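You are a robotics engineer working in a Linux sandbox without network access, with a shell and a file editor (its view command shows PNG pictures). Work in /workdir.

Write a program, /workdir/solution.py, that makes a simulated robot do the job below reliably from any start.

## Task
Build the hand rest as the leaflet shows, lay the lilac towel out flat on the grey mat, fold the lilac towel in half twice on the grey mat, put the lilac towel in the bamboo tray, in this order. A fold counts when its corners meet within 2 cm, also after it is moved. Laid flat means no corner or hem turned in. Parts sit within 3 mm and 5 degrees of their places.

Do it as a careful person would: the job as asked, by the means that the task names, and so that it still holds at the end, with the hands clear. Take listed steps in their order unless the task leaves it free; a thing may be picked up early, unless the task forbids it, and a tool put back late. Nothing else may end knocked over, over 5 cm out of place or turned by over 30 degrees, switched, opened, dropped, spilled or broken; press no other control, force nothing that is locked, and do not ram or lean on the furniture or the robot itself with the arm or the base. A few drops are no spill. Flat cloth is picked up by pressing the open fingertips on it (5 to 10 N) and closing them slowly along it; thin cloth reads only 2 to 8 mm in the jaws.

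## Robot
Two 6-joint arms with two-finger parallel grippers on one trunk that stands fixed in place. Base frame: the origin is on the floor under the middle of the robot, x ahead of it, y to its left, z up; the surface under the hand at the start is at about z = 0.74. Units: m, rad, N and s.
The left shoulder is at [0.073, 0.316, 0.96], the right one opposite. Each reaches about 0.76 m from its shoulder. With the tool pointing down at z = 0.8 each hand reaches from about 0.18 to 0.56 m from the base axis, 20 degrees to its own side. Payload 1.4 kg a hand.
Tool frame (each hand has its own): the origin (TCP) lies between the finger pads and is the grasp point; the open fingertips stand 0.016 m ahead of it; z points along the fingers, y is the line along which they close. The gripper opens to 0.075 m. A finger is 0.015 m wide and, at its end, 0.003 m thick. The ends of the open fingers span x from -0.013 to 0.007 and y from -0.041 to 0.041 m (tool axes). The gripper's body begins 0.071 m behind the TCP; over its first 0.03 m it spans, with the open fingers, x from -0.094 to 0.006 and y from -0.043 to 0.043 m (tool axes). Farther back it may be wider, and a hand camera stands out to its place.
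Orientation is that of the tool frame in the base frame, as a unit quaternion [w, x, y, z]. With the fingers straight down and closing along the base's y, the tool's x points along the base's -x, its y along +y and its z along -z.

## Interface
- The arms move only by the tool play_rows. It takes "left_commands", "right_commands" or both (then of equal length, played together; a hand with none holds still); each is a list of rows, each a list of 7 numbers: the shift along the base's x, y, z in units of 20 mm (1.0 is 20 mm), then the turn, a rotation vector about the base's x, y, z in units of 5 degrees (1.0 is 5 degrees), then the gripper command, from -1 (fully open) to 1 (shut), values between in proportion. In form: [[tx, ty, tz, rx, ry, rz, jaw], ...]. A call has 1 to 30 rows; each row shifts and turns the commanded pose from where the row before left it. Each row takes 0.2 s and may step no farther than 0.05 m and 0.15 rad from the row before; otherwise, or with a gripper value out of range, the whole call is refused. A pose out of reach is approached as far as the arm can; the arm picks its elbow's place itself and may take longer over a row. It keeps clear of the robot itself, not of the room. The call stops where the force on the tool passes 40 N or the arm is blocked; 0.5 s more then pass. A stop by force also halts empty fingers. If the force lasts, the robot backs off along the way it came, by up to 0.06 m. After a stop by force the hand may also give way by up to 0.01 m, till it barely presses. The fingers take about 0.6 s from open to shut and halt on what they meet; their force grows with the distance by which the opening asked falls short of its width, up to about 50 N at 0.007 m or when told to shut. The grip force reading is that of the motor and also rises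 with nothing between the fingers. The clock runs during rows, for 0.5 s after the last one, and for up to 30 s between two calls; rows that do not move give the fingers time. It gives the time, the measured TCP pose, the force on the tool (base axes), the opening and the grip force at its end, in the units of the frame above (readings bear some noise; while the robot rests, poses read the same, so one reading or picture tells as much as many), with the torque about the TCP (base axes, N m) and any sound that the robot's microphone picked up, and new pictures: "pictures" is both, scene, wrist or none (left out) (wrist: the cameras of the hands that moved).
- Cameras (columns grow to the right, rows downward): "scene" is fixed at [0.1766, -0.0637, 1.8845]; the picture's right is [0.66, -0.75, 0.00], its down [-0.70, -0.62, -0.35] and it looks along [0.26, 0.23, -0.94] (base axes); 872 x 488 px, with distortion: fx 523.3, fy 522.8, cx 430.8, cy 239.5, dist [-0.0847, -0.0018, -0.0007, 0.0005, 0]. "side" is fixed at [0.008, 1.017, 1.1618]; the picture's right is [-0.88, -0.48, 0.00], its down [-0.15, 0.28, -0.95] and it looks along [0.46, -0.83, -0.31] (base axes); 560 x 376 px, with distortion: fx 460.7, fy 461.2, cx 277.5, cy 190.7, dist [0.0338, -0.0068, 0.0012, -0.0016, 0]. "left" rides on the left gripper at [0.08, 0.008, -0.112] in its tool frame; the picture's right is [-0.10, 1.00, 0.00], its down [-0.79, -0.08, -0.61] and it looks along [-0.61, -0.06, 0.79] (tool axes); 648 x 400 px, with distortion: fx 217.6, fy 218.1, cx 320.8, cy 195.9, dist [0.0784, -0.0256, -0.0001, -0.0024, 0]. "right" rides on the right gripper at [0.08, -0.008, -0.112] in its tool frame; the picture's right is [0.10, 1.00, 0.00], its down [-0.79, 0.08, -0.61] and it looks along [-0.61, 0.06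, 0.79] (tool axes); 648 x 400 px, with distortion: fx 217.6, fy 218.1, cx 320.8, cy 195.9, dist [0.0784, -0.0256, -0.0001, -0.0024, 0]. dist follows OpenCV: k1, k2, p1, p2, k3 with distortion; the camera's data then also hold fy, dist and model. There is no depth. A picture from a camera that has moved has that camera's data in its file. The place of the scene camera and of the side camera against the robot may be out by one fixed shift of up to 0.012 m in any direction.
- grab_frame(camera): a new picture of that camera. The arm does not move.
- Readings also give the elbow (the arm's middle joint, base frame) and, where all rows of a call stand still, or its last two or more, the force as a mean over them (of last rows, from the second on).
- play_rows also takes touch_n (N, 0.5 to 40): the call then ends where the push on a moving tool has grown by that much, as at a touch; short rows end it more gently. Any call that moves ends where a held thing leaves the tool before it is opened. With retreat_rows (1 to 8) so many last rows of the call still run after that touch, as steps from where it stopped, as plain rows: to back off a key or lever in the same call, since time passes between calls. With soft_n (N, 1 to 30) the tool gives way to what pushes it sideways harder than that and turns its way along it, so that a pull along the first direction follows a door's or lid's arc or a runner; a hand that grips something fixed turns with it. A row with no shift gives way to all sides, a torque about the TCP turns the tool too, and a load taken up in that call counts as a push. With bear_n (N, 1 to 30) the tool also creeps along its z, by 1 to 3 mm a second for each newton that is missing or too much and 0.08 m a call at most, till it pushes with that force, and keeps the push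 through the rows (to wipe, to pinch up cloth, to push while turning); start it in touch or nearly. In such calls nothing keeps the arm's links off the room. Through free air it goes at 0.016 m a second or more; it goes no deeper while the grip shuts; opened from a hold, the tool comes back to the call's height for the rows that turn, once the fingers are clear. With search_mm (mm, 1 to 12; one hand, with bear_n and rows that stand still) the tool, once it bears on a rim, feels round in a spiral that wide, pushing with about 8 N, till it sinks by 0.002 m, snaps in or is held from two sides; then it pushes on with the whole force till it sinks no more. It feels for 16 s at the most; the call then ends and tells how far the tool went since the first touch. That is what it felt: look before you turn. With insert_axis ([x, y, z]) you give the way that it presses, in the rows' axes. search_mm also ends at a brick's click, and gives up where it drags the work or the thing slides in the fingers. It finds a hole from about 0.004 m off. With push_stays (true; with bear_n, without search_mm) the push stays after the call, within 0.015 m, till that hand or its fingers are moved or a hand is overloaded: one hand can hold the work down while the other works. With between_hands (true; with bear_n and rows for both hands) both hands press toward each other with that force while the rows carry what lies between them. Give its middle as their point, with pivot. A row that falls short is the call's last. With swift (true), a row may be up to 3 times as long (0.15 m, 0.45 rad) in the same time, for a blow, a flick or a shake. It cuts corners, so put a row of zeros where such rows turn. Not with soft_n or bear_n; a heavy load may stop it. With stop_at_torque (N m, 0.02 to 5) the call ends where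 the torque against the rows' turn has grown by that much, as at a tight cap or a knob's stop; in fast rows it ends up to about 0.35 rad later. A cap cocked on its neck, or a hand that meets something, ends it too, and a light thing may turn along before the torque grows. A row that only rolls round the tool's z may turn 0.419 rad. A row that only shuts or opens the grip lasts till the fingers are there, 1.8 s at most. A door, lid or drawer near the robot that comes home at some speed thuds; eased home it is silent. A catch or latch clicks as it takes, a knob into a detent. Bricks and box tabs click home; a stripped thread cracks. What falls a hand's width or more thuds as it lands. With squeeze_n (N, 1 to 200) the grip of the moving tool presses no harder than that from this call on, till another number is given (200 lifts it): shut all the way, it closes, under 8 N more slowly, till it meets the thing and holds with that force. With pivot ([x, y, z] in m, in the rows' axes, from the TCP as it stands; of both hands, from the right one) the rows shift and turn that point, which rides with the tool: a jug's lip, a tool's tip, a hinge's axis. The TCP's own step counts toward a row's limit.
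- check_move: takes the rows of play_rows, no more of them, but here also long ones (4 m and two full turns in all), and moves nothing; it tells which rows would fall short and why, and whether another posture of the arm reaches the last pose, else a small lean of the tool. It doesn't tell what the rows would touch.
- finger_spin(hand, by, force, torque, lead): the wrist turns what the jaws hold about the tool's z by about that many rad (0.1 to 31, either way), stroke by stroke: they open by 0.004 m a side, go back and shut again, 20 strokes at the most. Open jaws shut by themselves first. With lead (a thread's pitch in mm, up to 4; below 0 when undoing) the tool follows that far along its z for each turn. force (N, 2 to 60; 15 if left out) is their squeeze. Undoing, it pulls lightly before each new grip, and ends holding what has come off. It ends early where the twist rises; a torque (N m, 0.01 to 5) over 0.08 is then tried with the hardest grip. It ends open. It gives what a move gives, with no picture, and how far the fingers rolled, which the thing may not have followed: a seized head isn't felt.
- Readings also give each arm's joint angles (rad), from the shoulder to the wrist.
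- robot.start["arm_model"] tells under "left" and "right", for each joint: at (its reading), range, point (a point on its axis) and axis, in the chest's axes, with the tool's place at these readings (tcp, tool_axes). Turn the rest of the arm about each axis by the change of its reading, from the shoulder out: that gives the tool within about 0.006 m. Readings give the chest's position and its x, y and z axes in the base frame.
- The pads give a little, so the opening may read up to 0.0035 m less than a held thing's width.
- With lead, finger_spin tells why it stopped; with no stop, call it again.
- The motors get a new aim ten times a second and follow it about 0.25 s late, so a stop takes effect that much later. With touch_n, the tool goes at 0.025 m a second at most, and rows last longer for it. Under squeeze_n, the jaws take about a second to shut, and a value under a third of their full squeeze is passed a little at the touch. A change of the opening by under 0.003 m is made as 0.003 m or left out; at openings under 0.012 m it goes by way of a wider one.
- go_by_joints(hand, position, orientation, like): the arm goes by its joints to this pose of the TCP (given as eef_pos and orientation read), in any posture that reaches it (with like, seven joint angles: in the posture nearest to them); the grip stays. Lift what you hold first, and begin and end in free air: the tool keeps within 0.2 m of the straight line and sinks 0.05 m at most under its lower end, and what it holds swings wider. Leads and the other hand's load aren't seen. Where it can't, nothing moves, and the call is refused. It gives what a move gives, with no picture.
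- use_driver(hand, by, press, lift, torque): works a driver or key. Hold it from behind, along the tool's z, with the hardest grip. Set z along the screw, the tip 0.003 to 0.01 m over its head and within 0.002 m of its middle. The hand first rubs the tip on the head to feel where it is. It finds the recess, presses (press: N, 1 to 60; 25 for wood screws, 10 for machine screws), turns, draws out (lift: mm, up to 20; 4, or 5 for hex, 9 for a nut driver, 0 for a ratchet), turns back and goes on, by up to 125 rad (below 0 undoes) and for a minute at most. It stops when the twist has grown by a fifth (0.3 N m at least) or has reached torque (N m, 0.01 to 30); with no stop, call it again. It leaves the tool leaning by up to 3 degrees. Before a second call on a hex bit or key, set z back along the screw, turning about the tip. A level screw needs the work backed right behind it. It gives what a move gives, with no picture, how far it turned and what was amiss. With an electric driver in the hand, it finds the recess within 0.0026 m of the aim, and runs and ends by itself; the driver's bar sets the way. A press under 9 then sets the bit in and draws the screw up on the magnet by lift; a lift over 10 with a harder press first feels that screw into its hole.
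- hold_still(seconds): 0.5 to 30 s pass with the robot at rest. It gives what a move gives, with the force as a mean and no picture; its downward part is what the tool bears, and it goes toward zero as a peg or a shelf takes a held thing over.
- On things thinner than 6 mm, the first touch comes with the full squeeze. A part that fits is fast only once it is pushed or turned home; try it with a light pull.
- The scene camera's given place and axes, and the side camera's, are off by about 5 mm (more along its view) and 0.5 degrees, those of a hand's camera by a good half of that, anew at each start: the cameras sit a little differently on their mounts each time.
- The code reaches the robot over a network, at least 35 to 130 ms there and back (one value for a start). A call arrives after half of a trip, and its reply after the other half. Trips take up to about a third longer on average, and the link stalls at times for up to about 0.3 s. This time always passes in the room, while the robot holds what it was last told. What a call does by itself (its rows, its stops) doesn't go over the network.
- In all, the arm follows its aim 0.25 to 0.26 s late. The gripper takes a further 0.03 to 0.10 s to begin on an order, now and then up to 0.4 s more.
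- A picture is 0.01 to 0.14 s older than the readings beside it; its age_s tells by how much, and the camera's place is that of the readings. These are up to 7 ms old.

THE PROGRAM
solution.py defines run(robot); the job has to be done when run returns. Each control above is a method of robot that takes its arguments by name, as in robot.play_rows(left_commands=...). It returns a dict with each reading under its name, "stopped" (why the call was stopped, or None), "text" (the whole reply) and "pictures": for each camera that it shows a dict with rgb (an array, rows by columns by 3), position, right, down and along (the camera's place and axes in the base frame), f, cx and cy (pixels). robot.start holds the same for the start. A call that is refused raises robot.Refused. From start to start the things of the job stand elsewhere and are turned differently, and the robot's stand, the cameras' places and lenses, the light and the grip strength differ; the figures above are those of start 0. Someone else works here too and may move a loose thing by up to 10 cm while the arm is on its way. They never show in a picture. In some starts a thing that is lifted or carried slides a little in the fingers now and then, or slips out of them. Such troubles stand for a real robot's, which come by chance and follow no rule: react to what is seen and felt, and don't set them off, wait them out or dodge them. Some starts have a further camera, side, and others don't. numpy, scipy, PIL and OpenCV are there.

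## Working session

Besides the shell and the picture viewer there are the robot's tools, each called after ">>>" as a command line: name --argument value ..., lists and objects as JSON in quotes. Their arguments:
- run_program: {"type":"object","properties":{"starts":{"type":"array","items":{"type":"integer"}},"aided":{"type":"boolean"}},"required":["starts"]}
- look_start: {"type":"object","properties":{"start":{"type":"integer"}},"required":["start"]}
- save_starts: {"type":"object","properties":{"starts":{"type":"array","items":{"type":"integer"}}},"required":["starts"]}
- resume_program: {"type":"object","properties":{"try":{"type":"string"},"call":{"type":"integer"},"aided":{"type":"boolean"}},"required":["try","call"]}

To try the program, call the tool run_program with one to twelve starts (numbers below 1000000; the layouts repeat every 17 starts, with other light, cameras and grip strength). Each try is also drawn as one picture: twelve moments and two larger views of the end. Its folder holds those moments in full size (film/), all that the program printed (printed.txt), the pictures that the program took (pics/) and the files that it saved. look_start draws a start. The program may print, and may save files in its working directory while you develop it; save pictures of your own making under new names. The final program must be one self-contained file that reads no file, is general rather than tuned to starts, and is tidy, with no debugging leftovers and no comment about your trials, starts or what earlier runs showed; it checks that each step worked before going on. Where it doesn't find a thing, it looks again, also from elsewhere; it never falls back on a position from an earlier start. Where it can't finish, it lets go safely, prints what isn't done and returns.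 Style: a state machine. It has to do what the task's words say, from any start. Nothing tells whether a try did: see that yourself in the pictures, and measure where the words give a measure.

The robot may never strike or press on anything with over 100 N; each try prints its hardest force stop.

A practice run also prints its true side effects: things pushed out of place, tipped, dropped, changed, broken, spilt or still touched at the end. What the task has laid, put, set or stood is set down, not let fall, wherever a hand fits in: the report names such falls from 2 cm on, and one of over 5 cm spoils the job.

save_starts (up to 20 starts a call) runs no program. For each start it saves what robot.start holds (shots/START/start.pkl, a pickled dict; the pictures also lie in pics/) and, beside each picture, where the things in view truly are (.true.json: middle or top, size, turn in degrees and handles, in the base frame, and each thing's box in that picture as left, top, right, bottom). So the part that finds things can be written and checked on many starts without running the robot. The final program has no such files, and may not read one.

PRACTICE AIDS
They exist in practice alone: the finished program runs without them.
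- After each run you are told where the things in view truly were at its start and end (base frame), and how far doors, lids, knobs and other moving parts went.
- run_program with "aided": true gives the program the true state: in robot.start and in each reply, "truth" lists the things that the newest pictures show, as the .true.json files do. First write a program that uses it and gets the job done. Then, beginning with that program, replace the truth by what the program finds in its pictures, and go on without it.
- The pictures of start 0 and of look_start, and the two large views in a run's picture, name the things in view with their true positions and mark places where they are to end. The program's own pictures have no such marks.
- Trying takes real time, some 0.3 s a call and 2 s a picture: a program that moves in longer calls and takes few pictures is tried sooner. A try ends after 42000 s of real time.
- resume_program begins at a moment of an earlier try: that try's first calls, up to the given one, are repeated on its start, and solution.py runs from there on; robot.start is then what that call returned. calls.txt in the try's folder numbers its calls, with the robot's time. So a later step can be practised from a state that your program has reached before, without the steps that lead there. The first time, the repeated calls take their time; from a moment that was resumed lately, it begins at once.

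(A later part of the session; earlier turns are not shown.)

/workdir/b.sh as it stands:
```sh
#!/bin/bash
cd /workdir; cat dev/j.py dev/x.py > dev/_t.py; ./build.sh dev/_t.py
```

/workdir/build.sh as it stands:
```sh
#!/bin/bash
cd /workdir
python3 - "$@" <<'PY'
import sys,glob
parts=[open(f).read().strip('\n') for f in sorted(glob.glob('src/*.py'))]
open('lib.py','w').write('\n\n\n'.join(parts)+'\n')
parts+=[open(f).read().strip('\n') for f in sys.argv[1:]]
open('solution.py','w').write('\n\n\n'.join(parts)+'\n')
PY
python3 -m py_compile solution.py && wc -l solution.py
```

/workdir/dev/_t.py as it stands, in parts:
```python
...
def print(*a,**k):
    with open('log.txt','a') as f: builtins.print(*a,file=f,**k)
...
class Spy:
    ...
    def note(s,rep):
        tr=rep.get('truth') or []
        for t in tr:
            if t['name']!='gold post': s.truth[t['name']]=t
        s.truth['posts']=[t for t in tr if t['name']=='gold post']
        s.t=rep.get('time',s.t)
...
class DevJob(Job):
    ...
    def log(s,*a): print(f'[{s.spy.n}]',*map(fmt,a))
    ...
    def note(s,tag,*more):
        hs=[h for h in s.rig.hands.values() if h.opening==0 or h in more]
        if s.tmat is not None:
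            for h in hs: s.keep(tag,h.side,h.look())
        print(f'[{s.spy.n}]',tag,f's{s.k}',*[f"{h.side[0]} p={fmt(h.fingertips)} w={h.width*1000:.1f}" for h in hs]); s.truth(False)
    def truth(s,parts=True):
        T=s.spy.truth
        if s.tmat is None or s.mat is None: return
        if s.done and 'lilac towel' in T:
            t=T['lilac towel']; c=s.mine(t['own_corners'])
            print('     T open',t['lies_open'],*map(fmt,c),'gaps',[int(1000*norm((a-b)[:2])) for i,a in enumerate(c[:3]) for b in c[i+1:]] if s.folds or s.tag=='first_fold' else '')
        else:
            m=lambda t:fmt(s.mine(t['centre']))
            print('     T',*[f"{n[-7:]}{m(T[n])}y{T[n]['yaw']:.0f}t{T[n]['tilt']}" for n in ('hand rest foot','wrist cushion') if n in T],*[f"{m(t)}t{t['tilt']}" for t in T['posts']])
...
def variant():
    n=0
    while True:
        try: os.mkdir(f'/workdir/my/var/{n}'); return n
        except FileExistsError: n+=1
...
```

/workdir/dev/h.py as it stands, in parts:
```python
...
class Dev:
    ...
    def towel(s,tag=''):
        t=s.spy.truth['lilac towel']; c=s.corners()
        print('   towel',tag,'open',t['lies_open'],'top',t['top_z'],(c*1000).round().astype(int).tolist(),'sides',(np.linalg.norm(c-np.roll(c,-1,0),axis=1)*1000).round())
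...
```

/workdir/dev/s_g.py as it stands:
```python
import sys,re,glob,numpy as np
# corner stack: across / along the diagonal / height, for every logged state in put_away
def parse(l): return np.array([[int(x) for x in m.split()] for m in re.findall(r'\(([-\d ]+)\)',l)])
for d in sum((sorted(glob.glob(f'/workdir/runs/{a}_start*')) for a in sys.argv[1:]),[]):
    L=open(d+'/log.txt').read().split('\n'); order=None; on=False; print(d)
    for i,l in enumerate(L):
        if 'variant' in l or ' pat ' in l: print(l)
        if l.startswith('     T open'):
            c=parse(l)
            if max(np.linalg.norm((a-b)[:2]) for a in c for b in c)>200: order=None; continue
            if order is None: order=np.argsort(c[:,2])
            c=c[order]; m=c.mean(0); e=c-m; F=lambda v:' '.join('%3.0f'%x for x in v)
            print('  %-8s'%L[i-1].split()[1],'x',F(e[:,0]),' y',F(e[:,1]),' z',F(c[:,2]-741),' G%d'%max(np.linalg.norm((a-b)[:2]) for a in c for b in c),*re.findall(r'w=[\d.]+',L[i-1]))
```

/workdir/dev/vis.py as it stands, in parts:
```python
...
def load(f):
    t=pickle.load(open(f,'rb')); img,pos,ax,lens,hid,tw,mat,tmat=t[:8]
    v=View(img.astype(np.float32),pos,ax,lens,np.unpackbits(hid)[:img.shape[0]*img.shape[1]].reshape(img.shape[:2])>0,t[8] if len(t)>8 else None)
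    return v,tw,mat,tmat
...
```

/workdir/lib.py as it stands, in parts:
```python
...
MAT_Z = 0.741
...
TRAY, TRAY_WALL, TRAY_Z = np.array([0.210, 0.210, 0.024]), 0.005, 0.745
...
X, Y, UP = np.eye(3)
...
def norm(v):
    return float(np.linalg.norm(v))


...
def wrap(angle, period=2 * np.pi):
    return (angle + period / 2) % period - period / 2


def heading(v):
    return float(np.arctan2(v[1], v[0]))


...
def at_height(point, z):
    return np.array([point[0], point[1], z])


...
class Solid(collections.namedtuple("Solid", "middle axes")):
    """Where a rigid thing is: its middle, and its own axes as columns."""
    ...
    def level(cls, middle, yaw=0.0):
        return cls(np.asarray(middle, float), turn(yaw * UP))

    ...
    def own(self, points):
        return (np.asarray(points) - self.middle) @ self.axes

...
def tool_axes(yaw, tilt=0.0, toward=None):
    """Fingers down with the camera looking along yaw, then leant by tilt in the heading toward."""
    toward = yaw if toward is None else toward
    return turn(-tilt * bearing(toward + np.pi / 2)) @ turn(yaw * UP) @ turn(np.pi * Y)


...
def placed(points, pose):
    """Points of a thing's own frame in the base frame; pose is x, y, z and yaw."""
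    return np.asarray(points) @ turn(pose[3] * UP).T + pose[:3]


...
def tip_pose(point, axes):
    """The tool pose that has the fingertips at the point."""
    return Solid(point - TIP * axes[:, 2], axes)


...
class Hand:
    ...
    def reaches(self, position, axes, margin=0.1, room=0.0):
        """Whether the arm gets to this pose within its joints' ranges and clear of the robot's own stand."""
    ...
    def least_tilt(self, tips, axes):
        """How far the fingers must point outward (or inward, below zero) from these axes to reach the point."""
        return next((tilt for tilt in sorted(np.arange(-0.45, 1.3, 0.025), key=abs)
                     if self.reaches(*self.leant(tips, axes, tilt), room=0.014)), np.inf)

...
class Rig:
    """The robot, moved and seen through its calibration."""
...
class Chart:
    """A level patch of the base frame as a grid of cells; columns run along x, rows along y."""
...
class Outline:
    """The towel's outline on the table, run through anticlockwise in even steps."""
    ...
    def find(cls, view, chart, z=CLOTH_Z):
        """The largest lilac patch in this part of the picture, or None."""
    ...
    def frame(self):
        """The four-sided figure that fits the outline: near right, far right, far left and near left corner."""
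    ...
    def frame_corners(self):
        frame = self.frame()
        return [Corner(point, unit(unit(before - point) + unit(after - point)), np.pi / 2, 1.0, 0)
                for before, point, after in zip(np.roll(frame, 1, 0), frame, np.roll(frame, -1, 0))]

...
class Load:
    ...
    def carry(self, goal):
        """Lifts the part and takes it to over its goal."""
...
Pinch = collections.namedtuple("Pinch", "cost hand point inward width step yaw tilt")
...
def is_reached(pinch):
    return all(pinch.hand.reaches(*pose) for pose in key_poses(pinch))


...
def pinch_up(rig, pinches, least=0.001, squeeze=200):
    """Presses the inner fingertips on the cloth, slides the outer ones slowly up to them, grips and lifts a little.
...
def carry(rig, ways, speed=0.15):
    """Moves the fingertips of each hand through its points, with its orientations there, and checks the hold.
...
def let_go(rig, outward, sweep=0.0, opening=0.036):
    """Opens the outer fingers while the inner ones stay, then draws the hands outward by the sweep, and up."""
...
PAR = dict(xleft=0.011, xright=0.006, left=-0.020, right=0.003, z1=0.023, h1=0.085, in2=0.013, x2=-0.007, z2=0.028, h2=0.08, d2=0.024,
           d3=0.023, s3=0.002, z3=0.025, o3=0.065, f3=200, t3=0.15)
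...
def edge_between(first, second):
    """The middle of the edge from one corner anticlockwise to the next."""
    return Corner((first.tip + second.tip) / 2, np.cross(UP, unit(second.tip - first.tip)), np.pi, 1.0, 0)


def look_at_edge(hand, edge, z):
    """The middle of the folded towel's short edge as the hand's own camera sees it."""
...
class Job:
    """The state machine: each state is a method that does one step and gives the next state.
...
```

```bash
cd /workdir && sed -i "s/'across',F((e\[:,1\]-e\[:,0\])\*.707),' along',F((e\[:,1\]+e\[:,0\])\*.707)/'x',F(e[:,0]),' y',F(e[:,1])/" dev/s_g.py; python3 dev/s_g.py 064 065 066; grep -h '!' runs/06[456]*/log.txt | cut -c1-150
```

```text
/workdir/runs/064_start2
variant {'z3': 0.03, 'd3': 0.034, 'seq': [(0, 0.15, 0.0), (0, 0.15, -0.4), (0, 0.15, 0.4)]}
  rectangle x  -3   1  -0   3  y  10   2 -12  -2  z   3   9  10  20  G22
[277] pat 0 0.15 0
  pinched  x  -2   4  -2  -0  y   6   2 -10   2  z  18  30  41  47  G15 w=10.4
  down     x  -2   4  -2  -1  y   6   2 -10   2  z  36  48  58  64  G15 w=10.4
  rectangle x   1   4  -1  -4  y   6   4 -13   2  z  11  30  45  48  G19
[293] pat 0 0.15 -0.4
  pinched  x   5   5  -4  -5  y   2   2 -10   6  z  17  41  57  58  G16 w=15.1
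  down     x  -5   2   1   1  y   2   2 -10   6  z  42  62  82  85  G16 w=15.1
  rectangle x   7   3  -4  -7  y   3   7 -11   2  z  21  37  54  56  G19
[309] pat 0 0.15 0.4
  pinched  x   7   6  -5  -7  y   1   3  -9   5  z  38  57  78  76  G16 w=14.8
  down     x  15   8 -10 -12  y   2   3 -10   5  z  42  59  73  72  G27 w=14.8
  rectangle x  19   4 -10 -12  y   2   6 -10   4  z  12  28  45  43  G31
/workdir/runs/065_start2
variant {'z3': 0.03, 'd3': 0.034, 'seq': [(1, 0.15, 0.0), (1, 0.5, -0.5)]}
  rectangle x  -3   1  -0   3  y  10   2 -12  -2  z   3   9  10  20  G22
[277] pat 1 0.15 0
  pinched  x  -0   4  -2  -2  y   2   3  -8   3  z  17  31  44  48  G12 w=10.4
  down     x  -2   4  -2  -0  y   2   3  -8   4  z  35  48  62  66  G12 w=10.4
  rectangle x   1   5   0  -7  y   7   3 -11   2  z   5  14  19  29  G18
[296] pat 1 0.5 -0.5
  pinched  x   4   6  -4  -6  y   2   6 -10   0  z  16  23  33  52  G18 w=11.2
  down     x  -5   1  -4   7  y   3   5  -8   0  z  38  44  58  75  G13 w=10.8
  rectangle x   2   3  -1  -5  y   7   4 -12   1  z   3  14  20  27  G19
/workdir/runs/066_start2
variant {'z3': 0.03, 'd3': 0.036, 't3': 0.5}
  area     x  -3   1  -0   3  y  10   2 -12  -2  z   3   9  10  20  G22
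  pinched  x   3  -1  -4   1  y   0   2 -10   6  z  16  26  35  44  G16 w=9.0
  over     x  12   2 -10  -6  y  -5   1  -6  10  z 254 260 268 273  G23 w=8.3
  down     x  25  -6 -12  -6  y  13  -6 -11   4  z   7  49  64  66  G44 w=8.3
  area     x  27  -4 -11 -13  y  14  -4 -13   2  z   8  29  51  53  G46
   !stop 283 stopped in row 5 (right hand): the held thing left the tool; the commanded pose is now the measured one
   !stop 299 stopped in row 3 (right hand): the held thing left the tool; the commanded pose is now the measured one
   !stop 315 stopped in row 6 (right hand): the held thing left the tool; the commanded pose is now the measured one
   !stop 316 stopped in row 1 (right hand): the held thing left the tool; the commanded pose is now the measured one
   !stop 317 stopped in row 1 (right hand): the held thing left the tool; the commanded pose is now the measured one
   !! 289 ['right hand out of reach, approached as far as the arm can: row 4 (row 4: joint 4 at its end (1 is at the shoulder); short by 0.025 m and 0
   !! 290 ['right hand out of reach, approached as far as the arm can: row 1 (row 1: joint 4 at its end (1 is at the shoulder); short by 0.013 m and 0
   !! 308 ['right hand out of reach, approached as far as the arm can: row 2 (row 2: joint 4 at its end (1 is at the shoulder); short by 0.009 m and 0
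   !! 309 ['right hand out of reach, approached as far as the arm can: row 1 (row 1: joint 4 at its end (1 is at the shoulder); short by 0.014 m and 0
   !stop 283 stopped in row 7 (right hand): the held thing left the tool; the commanded pose is now the measured one
   !stop 284 stopped in row 4 (right hand): the held thing left the tool; the commanded pose is now the measured one
```

```bash
cd /workdir && cat > dev/x.py <<'E'
DevJob.MOST_TRIES=dict(Job.MOST_TRIES,spread_towel=7,put_away=1,second_fold=3,first_fold=2,survey_parts=16)
V=[dict(d=0.034,st=0.008,off=0.0,z3=0.025),dict(d=0.044,st=0.008,off=0.0,z3=0.025),dict(d=0.04,st=0.008,off=0.025,z3=0.025)][variant()]
PAR.update(V); print('variant',V)
def put_in_tray(rig,towel,tray,mat,boxes):
    h=rig.right; nr,fr,fl,nl=towel.frame_corners()
    edge=look_at_edge(h,edge_between(nr,fr),0.75); depth,step=PAR['d'],PAR['st']
    end=at_height(tray.middle-0.06*Y-(0.012+PAR['off'])*X,TRAY_Z)
    tilt=next(t for t in np.arange(0,1,0.05) if h.reaches(*tip_pose(end+0.03*UP,tool_axes(0.0,t))))
    p=Pinch(0,h,at_height(edge.tip+depth*edge.inward-PAR['off']*X,MAT_Z+step),edge.inward,depth+0.008+step/2,step,wrap(heading(edge.inward)-np.pi/2),min(tilt,0.5))
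    LOG('pat tilt',tilt,is_reached(p)); pinch_up(rig,[p])
    a=at_height(h.fingertips,MAT_Z); ax=tool_axes(0.0,p.tilt)
    carry(rig,{h:([a+y*Y+z*UP for y,z in ((0.01,0.05),(0.04,0.1),(0.08,0.15),(0.1,0.19))],[ax]*4)},speed=0.12)
    way=[end+y*Y+z*UP for y,z in ((0.15,0.19),(0.15,0.15),(0.12,0.115),(0.08,0.08),(0.04,0.05),(0.0,PAR['z3']))]
    carry(rig,{h:(np.linspace(h.fingertips,way[0],4)[1:],[ax]*3)}); rig.note('over')
    carry(rig,{h:(way[1:],[ax]*5)},speed=0.1); rig.note('down')
    let_go(rig,{h:-Y},opening=0.05)
E
rm -rf my/var/*; ./b.sh
```

```text
2384 solution.py
```

>>> resume_program --try "052_start2" --call 274 --aided true

```text
start 2: the program ran to its end; ended at 695 s after 177 calls; force stops 0; side effects: none; picture: runs/067_start2/film.png
truly, at the start (base frame, m): hand rest foot middle [0.381, 0.238, 0.749], turned 84.0 degrees; wrist cushion middle [0.63, 0.198, 0.76], turned 3.0 degrees; gold post middle [0.485, 0.31, 0.772], turned -2.0 degrees; gold post middle [0.636, 0.278, 0.772], turned -178.0 degrees; gold post middle [0.346, 0.414, 0.772], turned -141.0 degrees; lilac towel middle [0.43, -0.365, 0.759], its own corners [[0.523, -0.297, 0.743], [0.468, -0.412, 0.743], [0.462, -0.482, 0.745], [0.324, -0.272, 0.749]], 36% lying open; grey mat top [0.512, -0.05, 0.741], turned -90.0 degrees; tray top [0.677, -0.38, 0.745], turned -90.0 degrees
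truly, at the end (base frame, m): hand rest foot middle [0.397, 0.347, 0.749], turned 54.0 degrees; wrist cushion middle [0.399, 0.346, 0.821], turned 54.0 degrees; gold post middle [0.439, 0.403, 0.779], turned 11.0 degrees; gold post middle [0.397, 0.347, 0.779], turned -168.0 degrees; gold post middle [0.356, 0.29, 0.779], turned -165.0 degrees; lilac towel middle [0.497, -0.025, 0.754], its own corners [[0.528, -0.055, 0.744], [0.317, -0.002, 0.747], [0.437, -0.059, 0.744], [0.554, -0.017, 0.744]], 48% lying open; grey mat top [0.512, -0.05, 0.741], turned -90.0 degrees; tray top [0.677, -0.38, 0.745], turned -90.0 degrees
```

>>> resume_program --try "052_start2" --call 274 --aided true

```text
start 2: the program ran to its end; ended at 437 s after 24 calls; force stops 0; side effects: none; picture: runs/068_start2/film.png
truly, at the start (base frame, m): hand rest foot middle [0.381, 0.238, 0.749], turned 84.0 degrees; wrist cushion middle [0.63, 0.198, 0.76], turned 3.0 degrees; gold post middle [0.485, 0.31, 0.772], turned -2.0 degrees; gold post middle [0.636, 0.278, 0.772], turned -178.0 degrees; gold post middle [0.346, 0.414, 0.772], turned -141.0 degrees; lilac towel middle [0.43, -0.365, 0.759], its own corners [[0.523, -0.297, 0.743], [0.468, -0.412, 0.743], [0.462, -0.482, 0.745], [0.324, -0.272, 0.749]], 36% lying open; grey mat top [0.512, -0.05, 0.741], turned -90.0 degrees; tray top [0.677, -0.38, 0.745], turned -90.0 degrees
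truly, at the end (base frame, m): hand rest foot middle [0.397, 0.347, 0.749], turned 54.0 degrees; wrist cushion middle [0.399, 0.346, 0.821], turned 54.0 degrees; gold post middle [0.439, 0.403, 0.779], turned 11.0 degrees; gold post middle [0.397, 0.347, 0.779], turned -168.0 degrees; gold post middle [0.356, 0.29, 0.779], turned -165.0 degrees; lilac towel middle [0.664, -0.379, 0.758], its own corners [[0.571, -0.312, 0.771], [0.601, -0.457, 0.748], [0.599, -0.477, 0.758], [0.595, -0.458, 0.76]], 35% lying open; grey mat top [0.512, -0.05, 0.741], turned -90.0 degrees; tray top [0.677, -0.38, 0.745], turned -90.0 degrees
```

>>> resume_program --try "052_start2" --call 274 --aided true

```text
start 2: the program ran to its end; ended at 436 s after 24 calls; force stops 0; side effects: none; picture: runs/069_start2/film.png
truly, at the start (base frame, m): hand rest foot middle [0.381, 0.238, 0.749], turned 84.0 degrees; wrist cushion middle [0.63, 0.198, 0.76], turned 3.0 degrees; gold post middle [0.485, 0.31, 0.772], turned -2.0 degrees; gold post middle [0.636, 0.278, 0.772], turned -178.0 degrees; gold post middle [0.346, 0.414, 0.772], turned -141.0 degrees; lilac towel middle [0.43, -0.365, 0.759], its own corners [[0.523, -0.297, 0.743], [0.468, -0.412, 0.743], [0.462, -0.482, 0.745], [0.324, -0.272, 0.749]], 36% lying open; grey mat top [0.512, -0.05, 0.741], turned -90.0 degrees; tray top [0.677, -0.38, 0.745], turned -90.0 degrees
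truly, at the end (base frame, m): hand rest foot middle [0.397, 0.347, 0.749], turned 54.0 degrees; wrist cushion middle [0.399, 0.346, 0.821], turned 54.0 degrees; gold post middle [0.439, 0.403, 0.779], turned 11.0 degrees; gold post middle [0.397, 0.347, 0.779], turned -168.0 degrees; gold post middle [0.356, 0.29, 0.779], turned -165.0 degrees; lilac towel middle [0.641, -0.364, 0.76], its own corners [[0.525, -0.271, 0.743], [0.602, -0.46, 0.749], [0.605, -0.484, 0.768], [0.603, -0.468, 0.77]], 35% lying open; grey mat top [0.512, -0.05, 0.741], turned -90.0 degrees; tray top [0.677, -0.38, 0.745], turned -90.0 degrees
```

```bash
cd /workdir && python3 dev/s_g.py 067 068 069; grep -h '!' runs/06[789]*/log.txt | cut -c1-150
```

```text
/workdir/runs/067_start2
variant {'d': 0.034, 'st': 0.008, 'off': 0.0, 'z3': 0.025}
  area     x  -3   1  -0   3  y  10   2 -12  -2  z   3   9  10  20  G22
[279] pat tilt 0.6 True
  pinched  x  -9  -1   5   5  y  13   3 -13  -3  z   3  13  17  29  G29 w=6.1
  over     x -54 -42  48  48  y  37  12 -38 -11  z   5   2 191 199  G125 w=5.8
/workdir/runs/068_start2
variant {'d': 0.044, 'st': 0.008, 'off': 0.0, 'z3': 0.025}
  area     x  -3   1  -0   3  y  10   2 -12  -2  z   3   9  10  20  G22
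[279] pat tilt 0.6 True
  pinched  x -14   2   8   4  y  13   2 -13  -3  z   3  15  16  30  G34 w=7.2
  over     x -24  10  12   2  y  13  -8 -18  14  z  39 192 200 206  G48 w=7.2
  down     x -24   8  12   4  y 111 -33 -49 -28  z  30  18  31  42  G164 w=7.2
  area     x -20  10   8   4  y 114 -31 -51 -32  z  30   7  17  19  G167
/workdir/runs/069_start2
variant {'d': 0.04, 'st': 0.008, 'off': 0.025, 'z3': 0.025}
  area     x  -3   1  -0   3  y  10   2 -12  -2  z   3   9  10  20  G22
[279] pat tilt 0.5 True
  pinched  x -14  -1   6   8  y   8   4 -10  -2  z   3  27  21  48  G26 w=7.2
  over     x -61  17  20  24  y  29 -17 -18   5  z   2 193 207 221  G93 w=7.2
   !stop 283 stopped in row 10 (right hand): the held thing left the tool; the commanded pose is now the measured one
   !! 324 ["right hand out of reach, approached as far as the arm can: row 4 (row 4: the arm can't take that pose from this posture; short by 0.01 m a
   !stop 367 stopped in row 10 (left hand): the held thing left the tool; the commanded pose is now the measured one
   !stop 283 stopped in row 10 (right hand): the held thing left the tool; the commanded pose is now the measured one
   !stop 283 stopped in row 10 (right hand): the held thing left the tool; the commanded pose is now the measured one
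```

```bash
cd /workdir && for s in 0 9 4; do awk '/== spread_towel/{n++} n>=2' runs/052_start$s/log.txt | grep -B14 -m1 "out of the" | grep -v "T open\|tray\|rectangle\|bear\|touch\|shut" | cut -c1-150; echo; done; for s in 3 15; do grep -B16 -m1 "could not be pinched" runs/052_start$s/log.txt | grep -v "tray\|rectangle" | cut -c1-150; echo; done;  grep -B9 -m1 "did not get over" runs/052_start5/log.txt | cut -c1-220
```

```text
== spread_towel call 194 t=281.1 real=459
[194] pair 0.0834 (414 274 745) (459 -7 745)
[196] look left (417 273 745) (3 -1 0) 0.766
[197] look right (461 -9 745) (2 -2 0) 0.188
[206] pinched s28 l p=(407 254 752) w=2.4 r p=(441 -2 750) w=2.1
[208] off (1 -0 1) (1 1 1)
[210] hang s30 l p=(605 209 1059) w=2.4 r p=(605 -54 1059) w=2.1
[212] trouble s32 l p=(605 209 1059) w=2.4 r p=(605 -54 1059) w=2.1
spread towel: the way is out of the right hand's reach

== spread_towel call 195 t=280.7 real=504
[195] pair 0.182 (268 62 745) (417 -185 745)
[197] look left (269 60 745) (1 -2 0) 0.91
[198] look right (418 -185 745) (1 0 0) 0.88
[207] pinched s28 l p=(292 56 754) w=2.2 r p=(420 -161 754) w=2.6
[209] off (2 -2 2) (2 -1 2)
[211] hang s30 l p=(605 110 1060) w=2.2 r p=(605 -153 1060) w=2.2
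[213] trouble s32 l p=(605 110 1060) w=2.2 r p=(605 -153 1060) w=2.2
spread towel: the way is out of the left hand's reach

[221] pair 0.11 (373 185 745) (515 -71 745)
[223] look left (376 189 745) (2 4 0) 0.712
[224] look right (519 -65 745) (4 6 0) 0.641
   !stop 229 stopped in row 10 (left hand): the held thing left the tool; the commanded pose is now the measured one
[233] pinched s32 l p=(372 167 759) w=2.5 r p=(500 -66 760) w=2.5
[235] off (-1 1 1) (-0 0 0)
[237] hang s34 l p=(582 113 1059) w=2.5 r p=(583 -152 1058) w=2.5
[239] trouble s36 l p=(582 113 1059) w=2.5 r p=(583 -152 1058) w=2.5
spread towel: the way is out of the right hand's reach

[251] pressed -0.00327 (-1 0 -3)
[252] pressed s30 l p=(459 471 805) w=55.7
     T st foot(461 467 749)y155t0 cushion(461 467 821)y-25t1 (525 437 779)t0 (461 466 779)t0 (398 497 780)t0
== survey_parts call 254 t=373.0 real=486
   s31 ([True, True, True], [])
     T open 0.35 (512 -133 743) (481 -263 743) (516 -312 746) (298 -189 750) gaps 
== survey_towel call 256 t=377.5 real=491
   s32 area 0.34
     T open 0.35 (512 -133 743) (481 -263 743) (516 -312 746) (298 -189 750) gaps 
== spread_towel call 257 t=377.5 real=493
[257] pair 0
[257] drag 0.29 right (299 -190 745) (470 219 741)
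[259] look right (297 -189 745) (-2 1 0) 0.845
[259] trouble s32
     T open 0.35 (512 -133 743) (481 -263 743) (516 -312 746) (298 -189 750) gaps 
spread towel: a corner of the towel could not be pinched

[236] pinched s29 r p=(385 -145 752) w=2.5
     T open 0.3 (567 -164 743) (508 -268 743) (502 -334 750) (383 -140 761) gaps 
[238] off (-0 -1 3)
[239] dragged s30 r p=(493 218 750) w=2.4
     T open 0.96 (638 -19 744) (405 -173 743) (267 78 709) (487 217 760) gaps 
   !! 241 ['right hand out of reach, approached as far as the arm can: row 1 (row 1: the arm is stretched; short by 0.017 m and 0.0 rad)']
== survey_towel call 241 t=339.8 real=541
   s31 area 0.97
     T open 0.97 (638 -19 744) (405 -173 743) (267 78 709) (495 238 759) gaps 
== spread_towel call 244 t=348.5 real=552
[244] pair 0.271 (498 242 745) (639 -20 745)
[246] look left (500 240 745) (1 -2 0) 0.713
[247] look right (643 -21 745) (4 -1 0) 0.777
[247] trouble s31
     T open 0.97 (638 -19 744) (405 -173 743) (267 78 709) (495 238 759) gaps 
spread towel: a corner of the towel could not be pinched

[204] tray 0.496 (620 -338) 0
[204] rectangle (180 342 212 219) 0.0431 -0.29
   s26 area 0.50
     T open 0.51 (532 163 744) (490 -96 745) (485 -157 744) (300 49 750) gaps 
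== spread_towel call 204 t=277.8 real=464
[204] pair 0.0947 (532 165 745) (299 47 745)
   !! 206 ['left hand out of reach, approached as far as the arm can: row 12 (row 12: the arm would meet the other arm; short by 0.003 m and 0.0 rad)', 'right hand out of reach, approached as far as the arm can: row 12 (
[206] trouble s26
     T open 0.51 (532 163 744) (490 -96 745) (485 -157 744) (300 49 750) gaps 
spread towel: a hand did not get over the towel
```

```bash
cd /workdir && cat > dev/t_r.py <<'E'
from vis import *
class R: start={}
rig=Rig(R); h=rig.right
for x in (0.25,0.265,0.28,0.3):
  for y in (-0.05,-0.15,-0.2):
    print(x,y,' '.join('%5.2f'%h.least_tilt(np.array([x,y,0.746]),tool_axes(np.radians(a))) for a in range(-110,150,20)))
print(list(range(-110,150,20)))
E
python3 dev/t_r.py; sed -n 126,157p src/10_geom.py
```

```text
0.25 -0.05   inf   inf   inf  0.00  0.00  0.00  0.00  0.00  0.00  0.00   inf   inf   inf
0.25 -0.15   inf   inf  0.00  0.00  0.00  0.00  0.00  0.00  0.00  0.00   inf   inf   inf
0.25 -0.2   inf -0.22  0.00  0.00  0.00  0.00  0.00  0.00  0.00  0.00 -0.32   inf   inf
0.265 -0.05   inf   inf   inf  0.00  0.00  0.00  0.00  0.00  0.00  0.00  0.00   inf   inf
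0.265 -0.15   inf   inf  0.00  0.00  0.00  0.00  0.00  0.00  0.00  0.00  0.00   inf   inf
0.265 -0.2   inf  0.00  0.00  0.00  0.00  0.00  0.00  0.00  0.00  0.00  0.00   inf   inf
0.28 -0.05   inf   inf  0.00  0.00  0.00  0.00  0.00  0.00  0.00  0.00  0.00  0.00 -0.27
0.28 -0.15   inf   inf  0.00  0.00  0.00  0.00  0.00  0.00  0.00  0.00  0.00  0.00 -0.22
0.28 -0.2   inf  0.00  0.00  0.00  0.00  0.00  0.00  0.00  0.00  0.00  0.00  0.00 -0.20
0.3 -0.05   inf   inf  0.00  0.00  0.00  0.00  0.00  0.00  0.00  0.00  0.00  0.00  0.00
0.3 -0.15   inf  0.35  0.00  0.00  0.00  0.00  0.00  0.00  0.00  0.00  0.00  0.00  0.00
0.3 -0.2   inf  0.00  0.00  0.00  0.00  0.00  0.00  0.00  0.00  0.00  0.00  0.00  0.00
[-110, -90, -70, -50, -30, -10, 10, 30, 50, 70, 90, 110, 130]
    elbow = bend + FOREARM_BEND
    return np.array([base, lift, elbow, pitch - lift - elbow, swing, heading(rest[:, 0])]), span


def azimuth(side, point):
    return heading(np.asarray(point)[:2] - SHOULDER[side][:2])


def gravity_torques(side, q):
    """Roughly what the arm's own weight loads each joint with (N m)."""
    points, axes, tool = arm_frames(side, q)
    masses = np.array([0.0, 1.2, 1.0, 0.45, 0.4, 0.7])
    centres = (points + np.roll(points, -1, 0)) / 2
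    centres[5] = points[5] + 0.07 * tool[:, 2]
    moments = [(masses[j:, None] * (centres[j:] - points[j])).sum(0) for j in range(6)]
    return (np.cross(moments, -9.81 * UP) * axes).sum(1)


def rectangle(size, step):
    """Points round a centred rectangle, and their outward normals."""
    points, normals = [], []
    for axis, sign in itertools.product((0, 1), (1, -1)):
        normal, along, length = sign * np.eye(3)[axis], np.eye(3)[1 - axis], size[1 - axis]
        count = max(2, round(length / step))
        points.append(normal * size[axis] / 2 + along * length * ((np.arange(count)[:, None] + 0.5) / count - 0.5))
        normals.append(np.tile(normal, (count, 1)))
    return np.vstack(points), np.vstack(normals)


def placed(points, pose):
    """Points of a thing's own frame in the base frame; pose is x, y, z and yaw."""
    return np.asarray(points) @ turn(pose[3] * UP).T + pose[:3]
```

```bash
cd /workdir && cat > dev/t_f.py <<'E'
from vis import *
import re,lib
lib.LOG=lambda *a:0
rows=[]
def ol(f,z):
    v,tw,mat,tmat=load(f); return Outline.find(v,Chart(mat[:2]+[-0.3,-0.3],mat[:2]+[0.3,0.3],0.001),z),placed(np.array(tw['own_corners'])-tmat[:3],mat)
for d in sorted(sum((glob.glob(f'/workdir/runs/{a}_start*') for a in sys.argv[1:]),[])):
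    L=open(d+'/log.txt').read().split('\n'); k=None; want=None
    for l in L:
        m=re.match(r'   s(\d+) area',l)
        if m:
            k=int(m.group(1))
            if want:
                o0,c0=ol(glob.glob(f'{d}/s{want:03d}_*.pkl')[0],0.745); o1,c1=ol(glob.glob(f'{d}/s{k:03d}_*.pkl')[0],0.749); want=None
                m=c0.mean(0); order=[int(np.argmax((c0-m)[:,:2]@v)) for v in ([-1,-1],[1,-1],[1,1],[-1,1])]; c1=c1[order]
                F=o0.frame()
                for n,f,sg in ((0,1,1),(3,2,-1)):
                    S=Solid.level(F[n],heading(F[f]-F[n])); P=S.own(o1.points)*[1,sg,1]; band=(P[:,1]>0.012)&(P[:,1]<0.05)
                    far=np.median(P[band&(P[:,0]>0.1),0]); near=np.median(P[band&(P[:,0]<0.05),0]); side=np.median(P[(P[:,0]>0.01)&(P[:,0]<0.04)&(P[:,1]<0.03),1])
                    rows.append(np.r_[sg,norm(F[f]-F[n]),far,near,side,((c1[f]-c1[n])@S.axes)[:2]*[1,sg],S.own(c1[n])[:2]*[1,sg]]*1000)
        if l.startswith('== first_fold'): want=k
R=np.array(rows); np.set_printoptions(precision=1)
for sg in (1000,-1000):
    r=R[R[:,0]==sg]; r=r[np.argsort(r[:,5])]
    print(np.c_[r[:,1:],2*r[:,2]-r[:,1]-r[:,5]].round().astype(int))
    for name,A in (('far',r[:,[2]]),('far,L',r[:,[2,1]]),('far,near',r[:,[2,3]])):
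        A=np.c_[A,np.ones(len(r))]; w=np.linalg.lstsq(A,r[:,5],rcond=None)[0]; print(name,w,(A@w-r[:,5]).std())
E
python3 dev/t_f.py 047 048 052
```

```text
[[295 128 -32  -6 -25   1  -7   0 -15]
 [296 130 -21  -6 -18  -7  -5   2 -17]
 [293 129 -22  -5 -18  -3  -6   1 -16]
 [298 134 -19 -10 -12 -12  -5   2 -18]
 [296 128 -27 -17 -12 -20 -10   2 -27]
 [299 134 -18 -15  -7 -16  -7   2 -24]
 [299 140  -7  -5  -7  -2  -3   1 -13]
 [294 133 -11  -7  -7  -4  -7   1 -21]
 [299 142 -12  -6  -7  -5  -2   2  -9]
 [292 133  -7  -5  -7  -4  -5  10 -20]
 [299 136  -9  -9  -5  -3  -4   3 -22]
 [288 129 -18 -10  -5  -7 -14  -1 -26]
 [296 138 -11 -12  -4  -9  -7   0 -17]
 [298 138  -9  -8  -4  -8  -5   4 -17]
 [292 132 -16 -10  -4  -2 -10  -1 -25]
 [294 132 -21 -12  -3  -8  -6  -2 -28]
 [301 143  -4  -9  -2  -9   0   2 -13]
 [290 133 -11 -15  -1 -12  -9  -2 -23]
 [298 138  -8 -11   0  -4  -5   0 -23]
 [297 140  -8  -6   0  -2  -8   1 -17]
 [300 140  -9 -12   0 -13  -4   5 -19]
 [290 136 -12 -14   0  -9 -12  -1 -19]
 [300 147   0  -6   1  -3   0  -2  -6]
 [300 147  -3 -12   2  -8  -2   3  -8]
 [294 142  -5 -11   2 -11  -4   5 -13]
 [301 149  -2  -6   3  -7  -2   4  -6]
 [296 143  -5  -8   3 -10  -6   7 -13]
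 [296 137 -10 -14   4  -4  -7   2 -26]
 [297 143  -5  -6   4  -4  -7   3 -15]
 [301 149  -2 -10   6  -6   0   3 -10]
 [286 133 -10 -12   7 -11 -16   2 -27]
 [294 141  -7 -11   8   0  -7   2 -20]
 [293 141  -7  -8   8  -7 -10   2 -19]
 [299 147  -4  -9   9  -9  -1   5 -14]
 [289 283  -8  -2 290  -1 -13   0 -13]]
far [   2.  -271.1] 8.69761809908822
far,L [  1.9  -1.9 308.2] 4.454032194344094
far,near [   2.    -0.6 -283.9] 7.651431794368
[[300 131 -20  -2 -19  16  -4   1 -19]
 [300 137 -16  -3 -18  13   0  -3  -8]
 [302 133 -19  -2 -18  17  -3   2 -17]
 [297 138 -12  -3 -16   6   2  -2  -5]
 [298 129 -19  -1 -15  12  -7   4 -24]
 [299 140 -13   2 -12   9   1   6  -6]
 [301 136 -12  -1  -9  14  -3   1 -19]
 [296 133 -15  -4  -9   6  -3  -2 -21]
 [301 140 -10  -1  -9  12  -2   2 -12]
 [294 127 -20   2  -9  14 -14  10 -31]
 [299 138  -8  -1  -8  15  -2   1 -15]
 [300 144  -6  -1  -7  10  -1   1  -4]
 [303 137  -8  -2  -7   9  -1   3 -22]
 [302 138  -7  -2  -6  16   0   0 -19]
 [303 144  -4   0  -5  10   1   0  -9]
 [298 132 -16   1  -5   3  -7   3 -30]
 [295 135  -9  -4  -5  16  -4  -1 -20]
 [297 140  -6   1  -5  17  -3   8 -13]
 [302 142  -3  -1  -3  16  -2   1 -15]
 [304 149   1   0  -3  11   3   2  -3]
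 [299 142  -6   0  -2   3  -5   4 -13]
 [304 147  -3   2  -2   4  -2   5  -8]
 [301 145  -6   0  -1  10  -4   3 -10]
 [302 145  -4   1   0  11   0   3 -11]
 [295 143 -10   1   0   7  -8   7  -9]
 [301 143  -3  -1   0   7  -1   2 -16]
 [303 133  -3  -2   0  16   0   0 -37]
 [300 146  -4  -1   1   7  -2   1  -9]
 [303 146  -2  -1   1   7  -1   0 -12]
 [291 141  -3  -3   1  14  -4  -2  -9]
 [304 148  -3   0   2   7  -2   4 -10]
 [296 144  -3  -2   3   9  -4   1 -10]
 [299 147  -2   1   7   6  -4   7 -12]
 [295 143  -6   2  11   8  -6   6 -20]
 [304 297  -3   2 295  -2  -2   5  -6]]
far [   1.9 -265.8] 8.029332794826857
far,L [ 1.9 -1.1 67.6] 7.231781421353254
far,near [   1.9   -0.6 -276.2] 7.34149728001883
```

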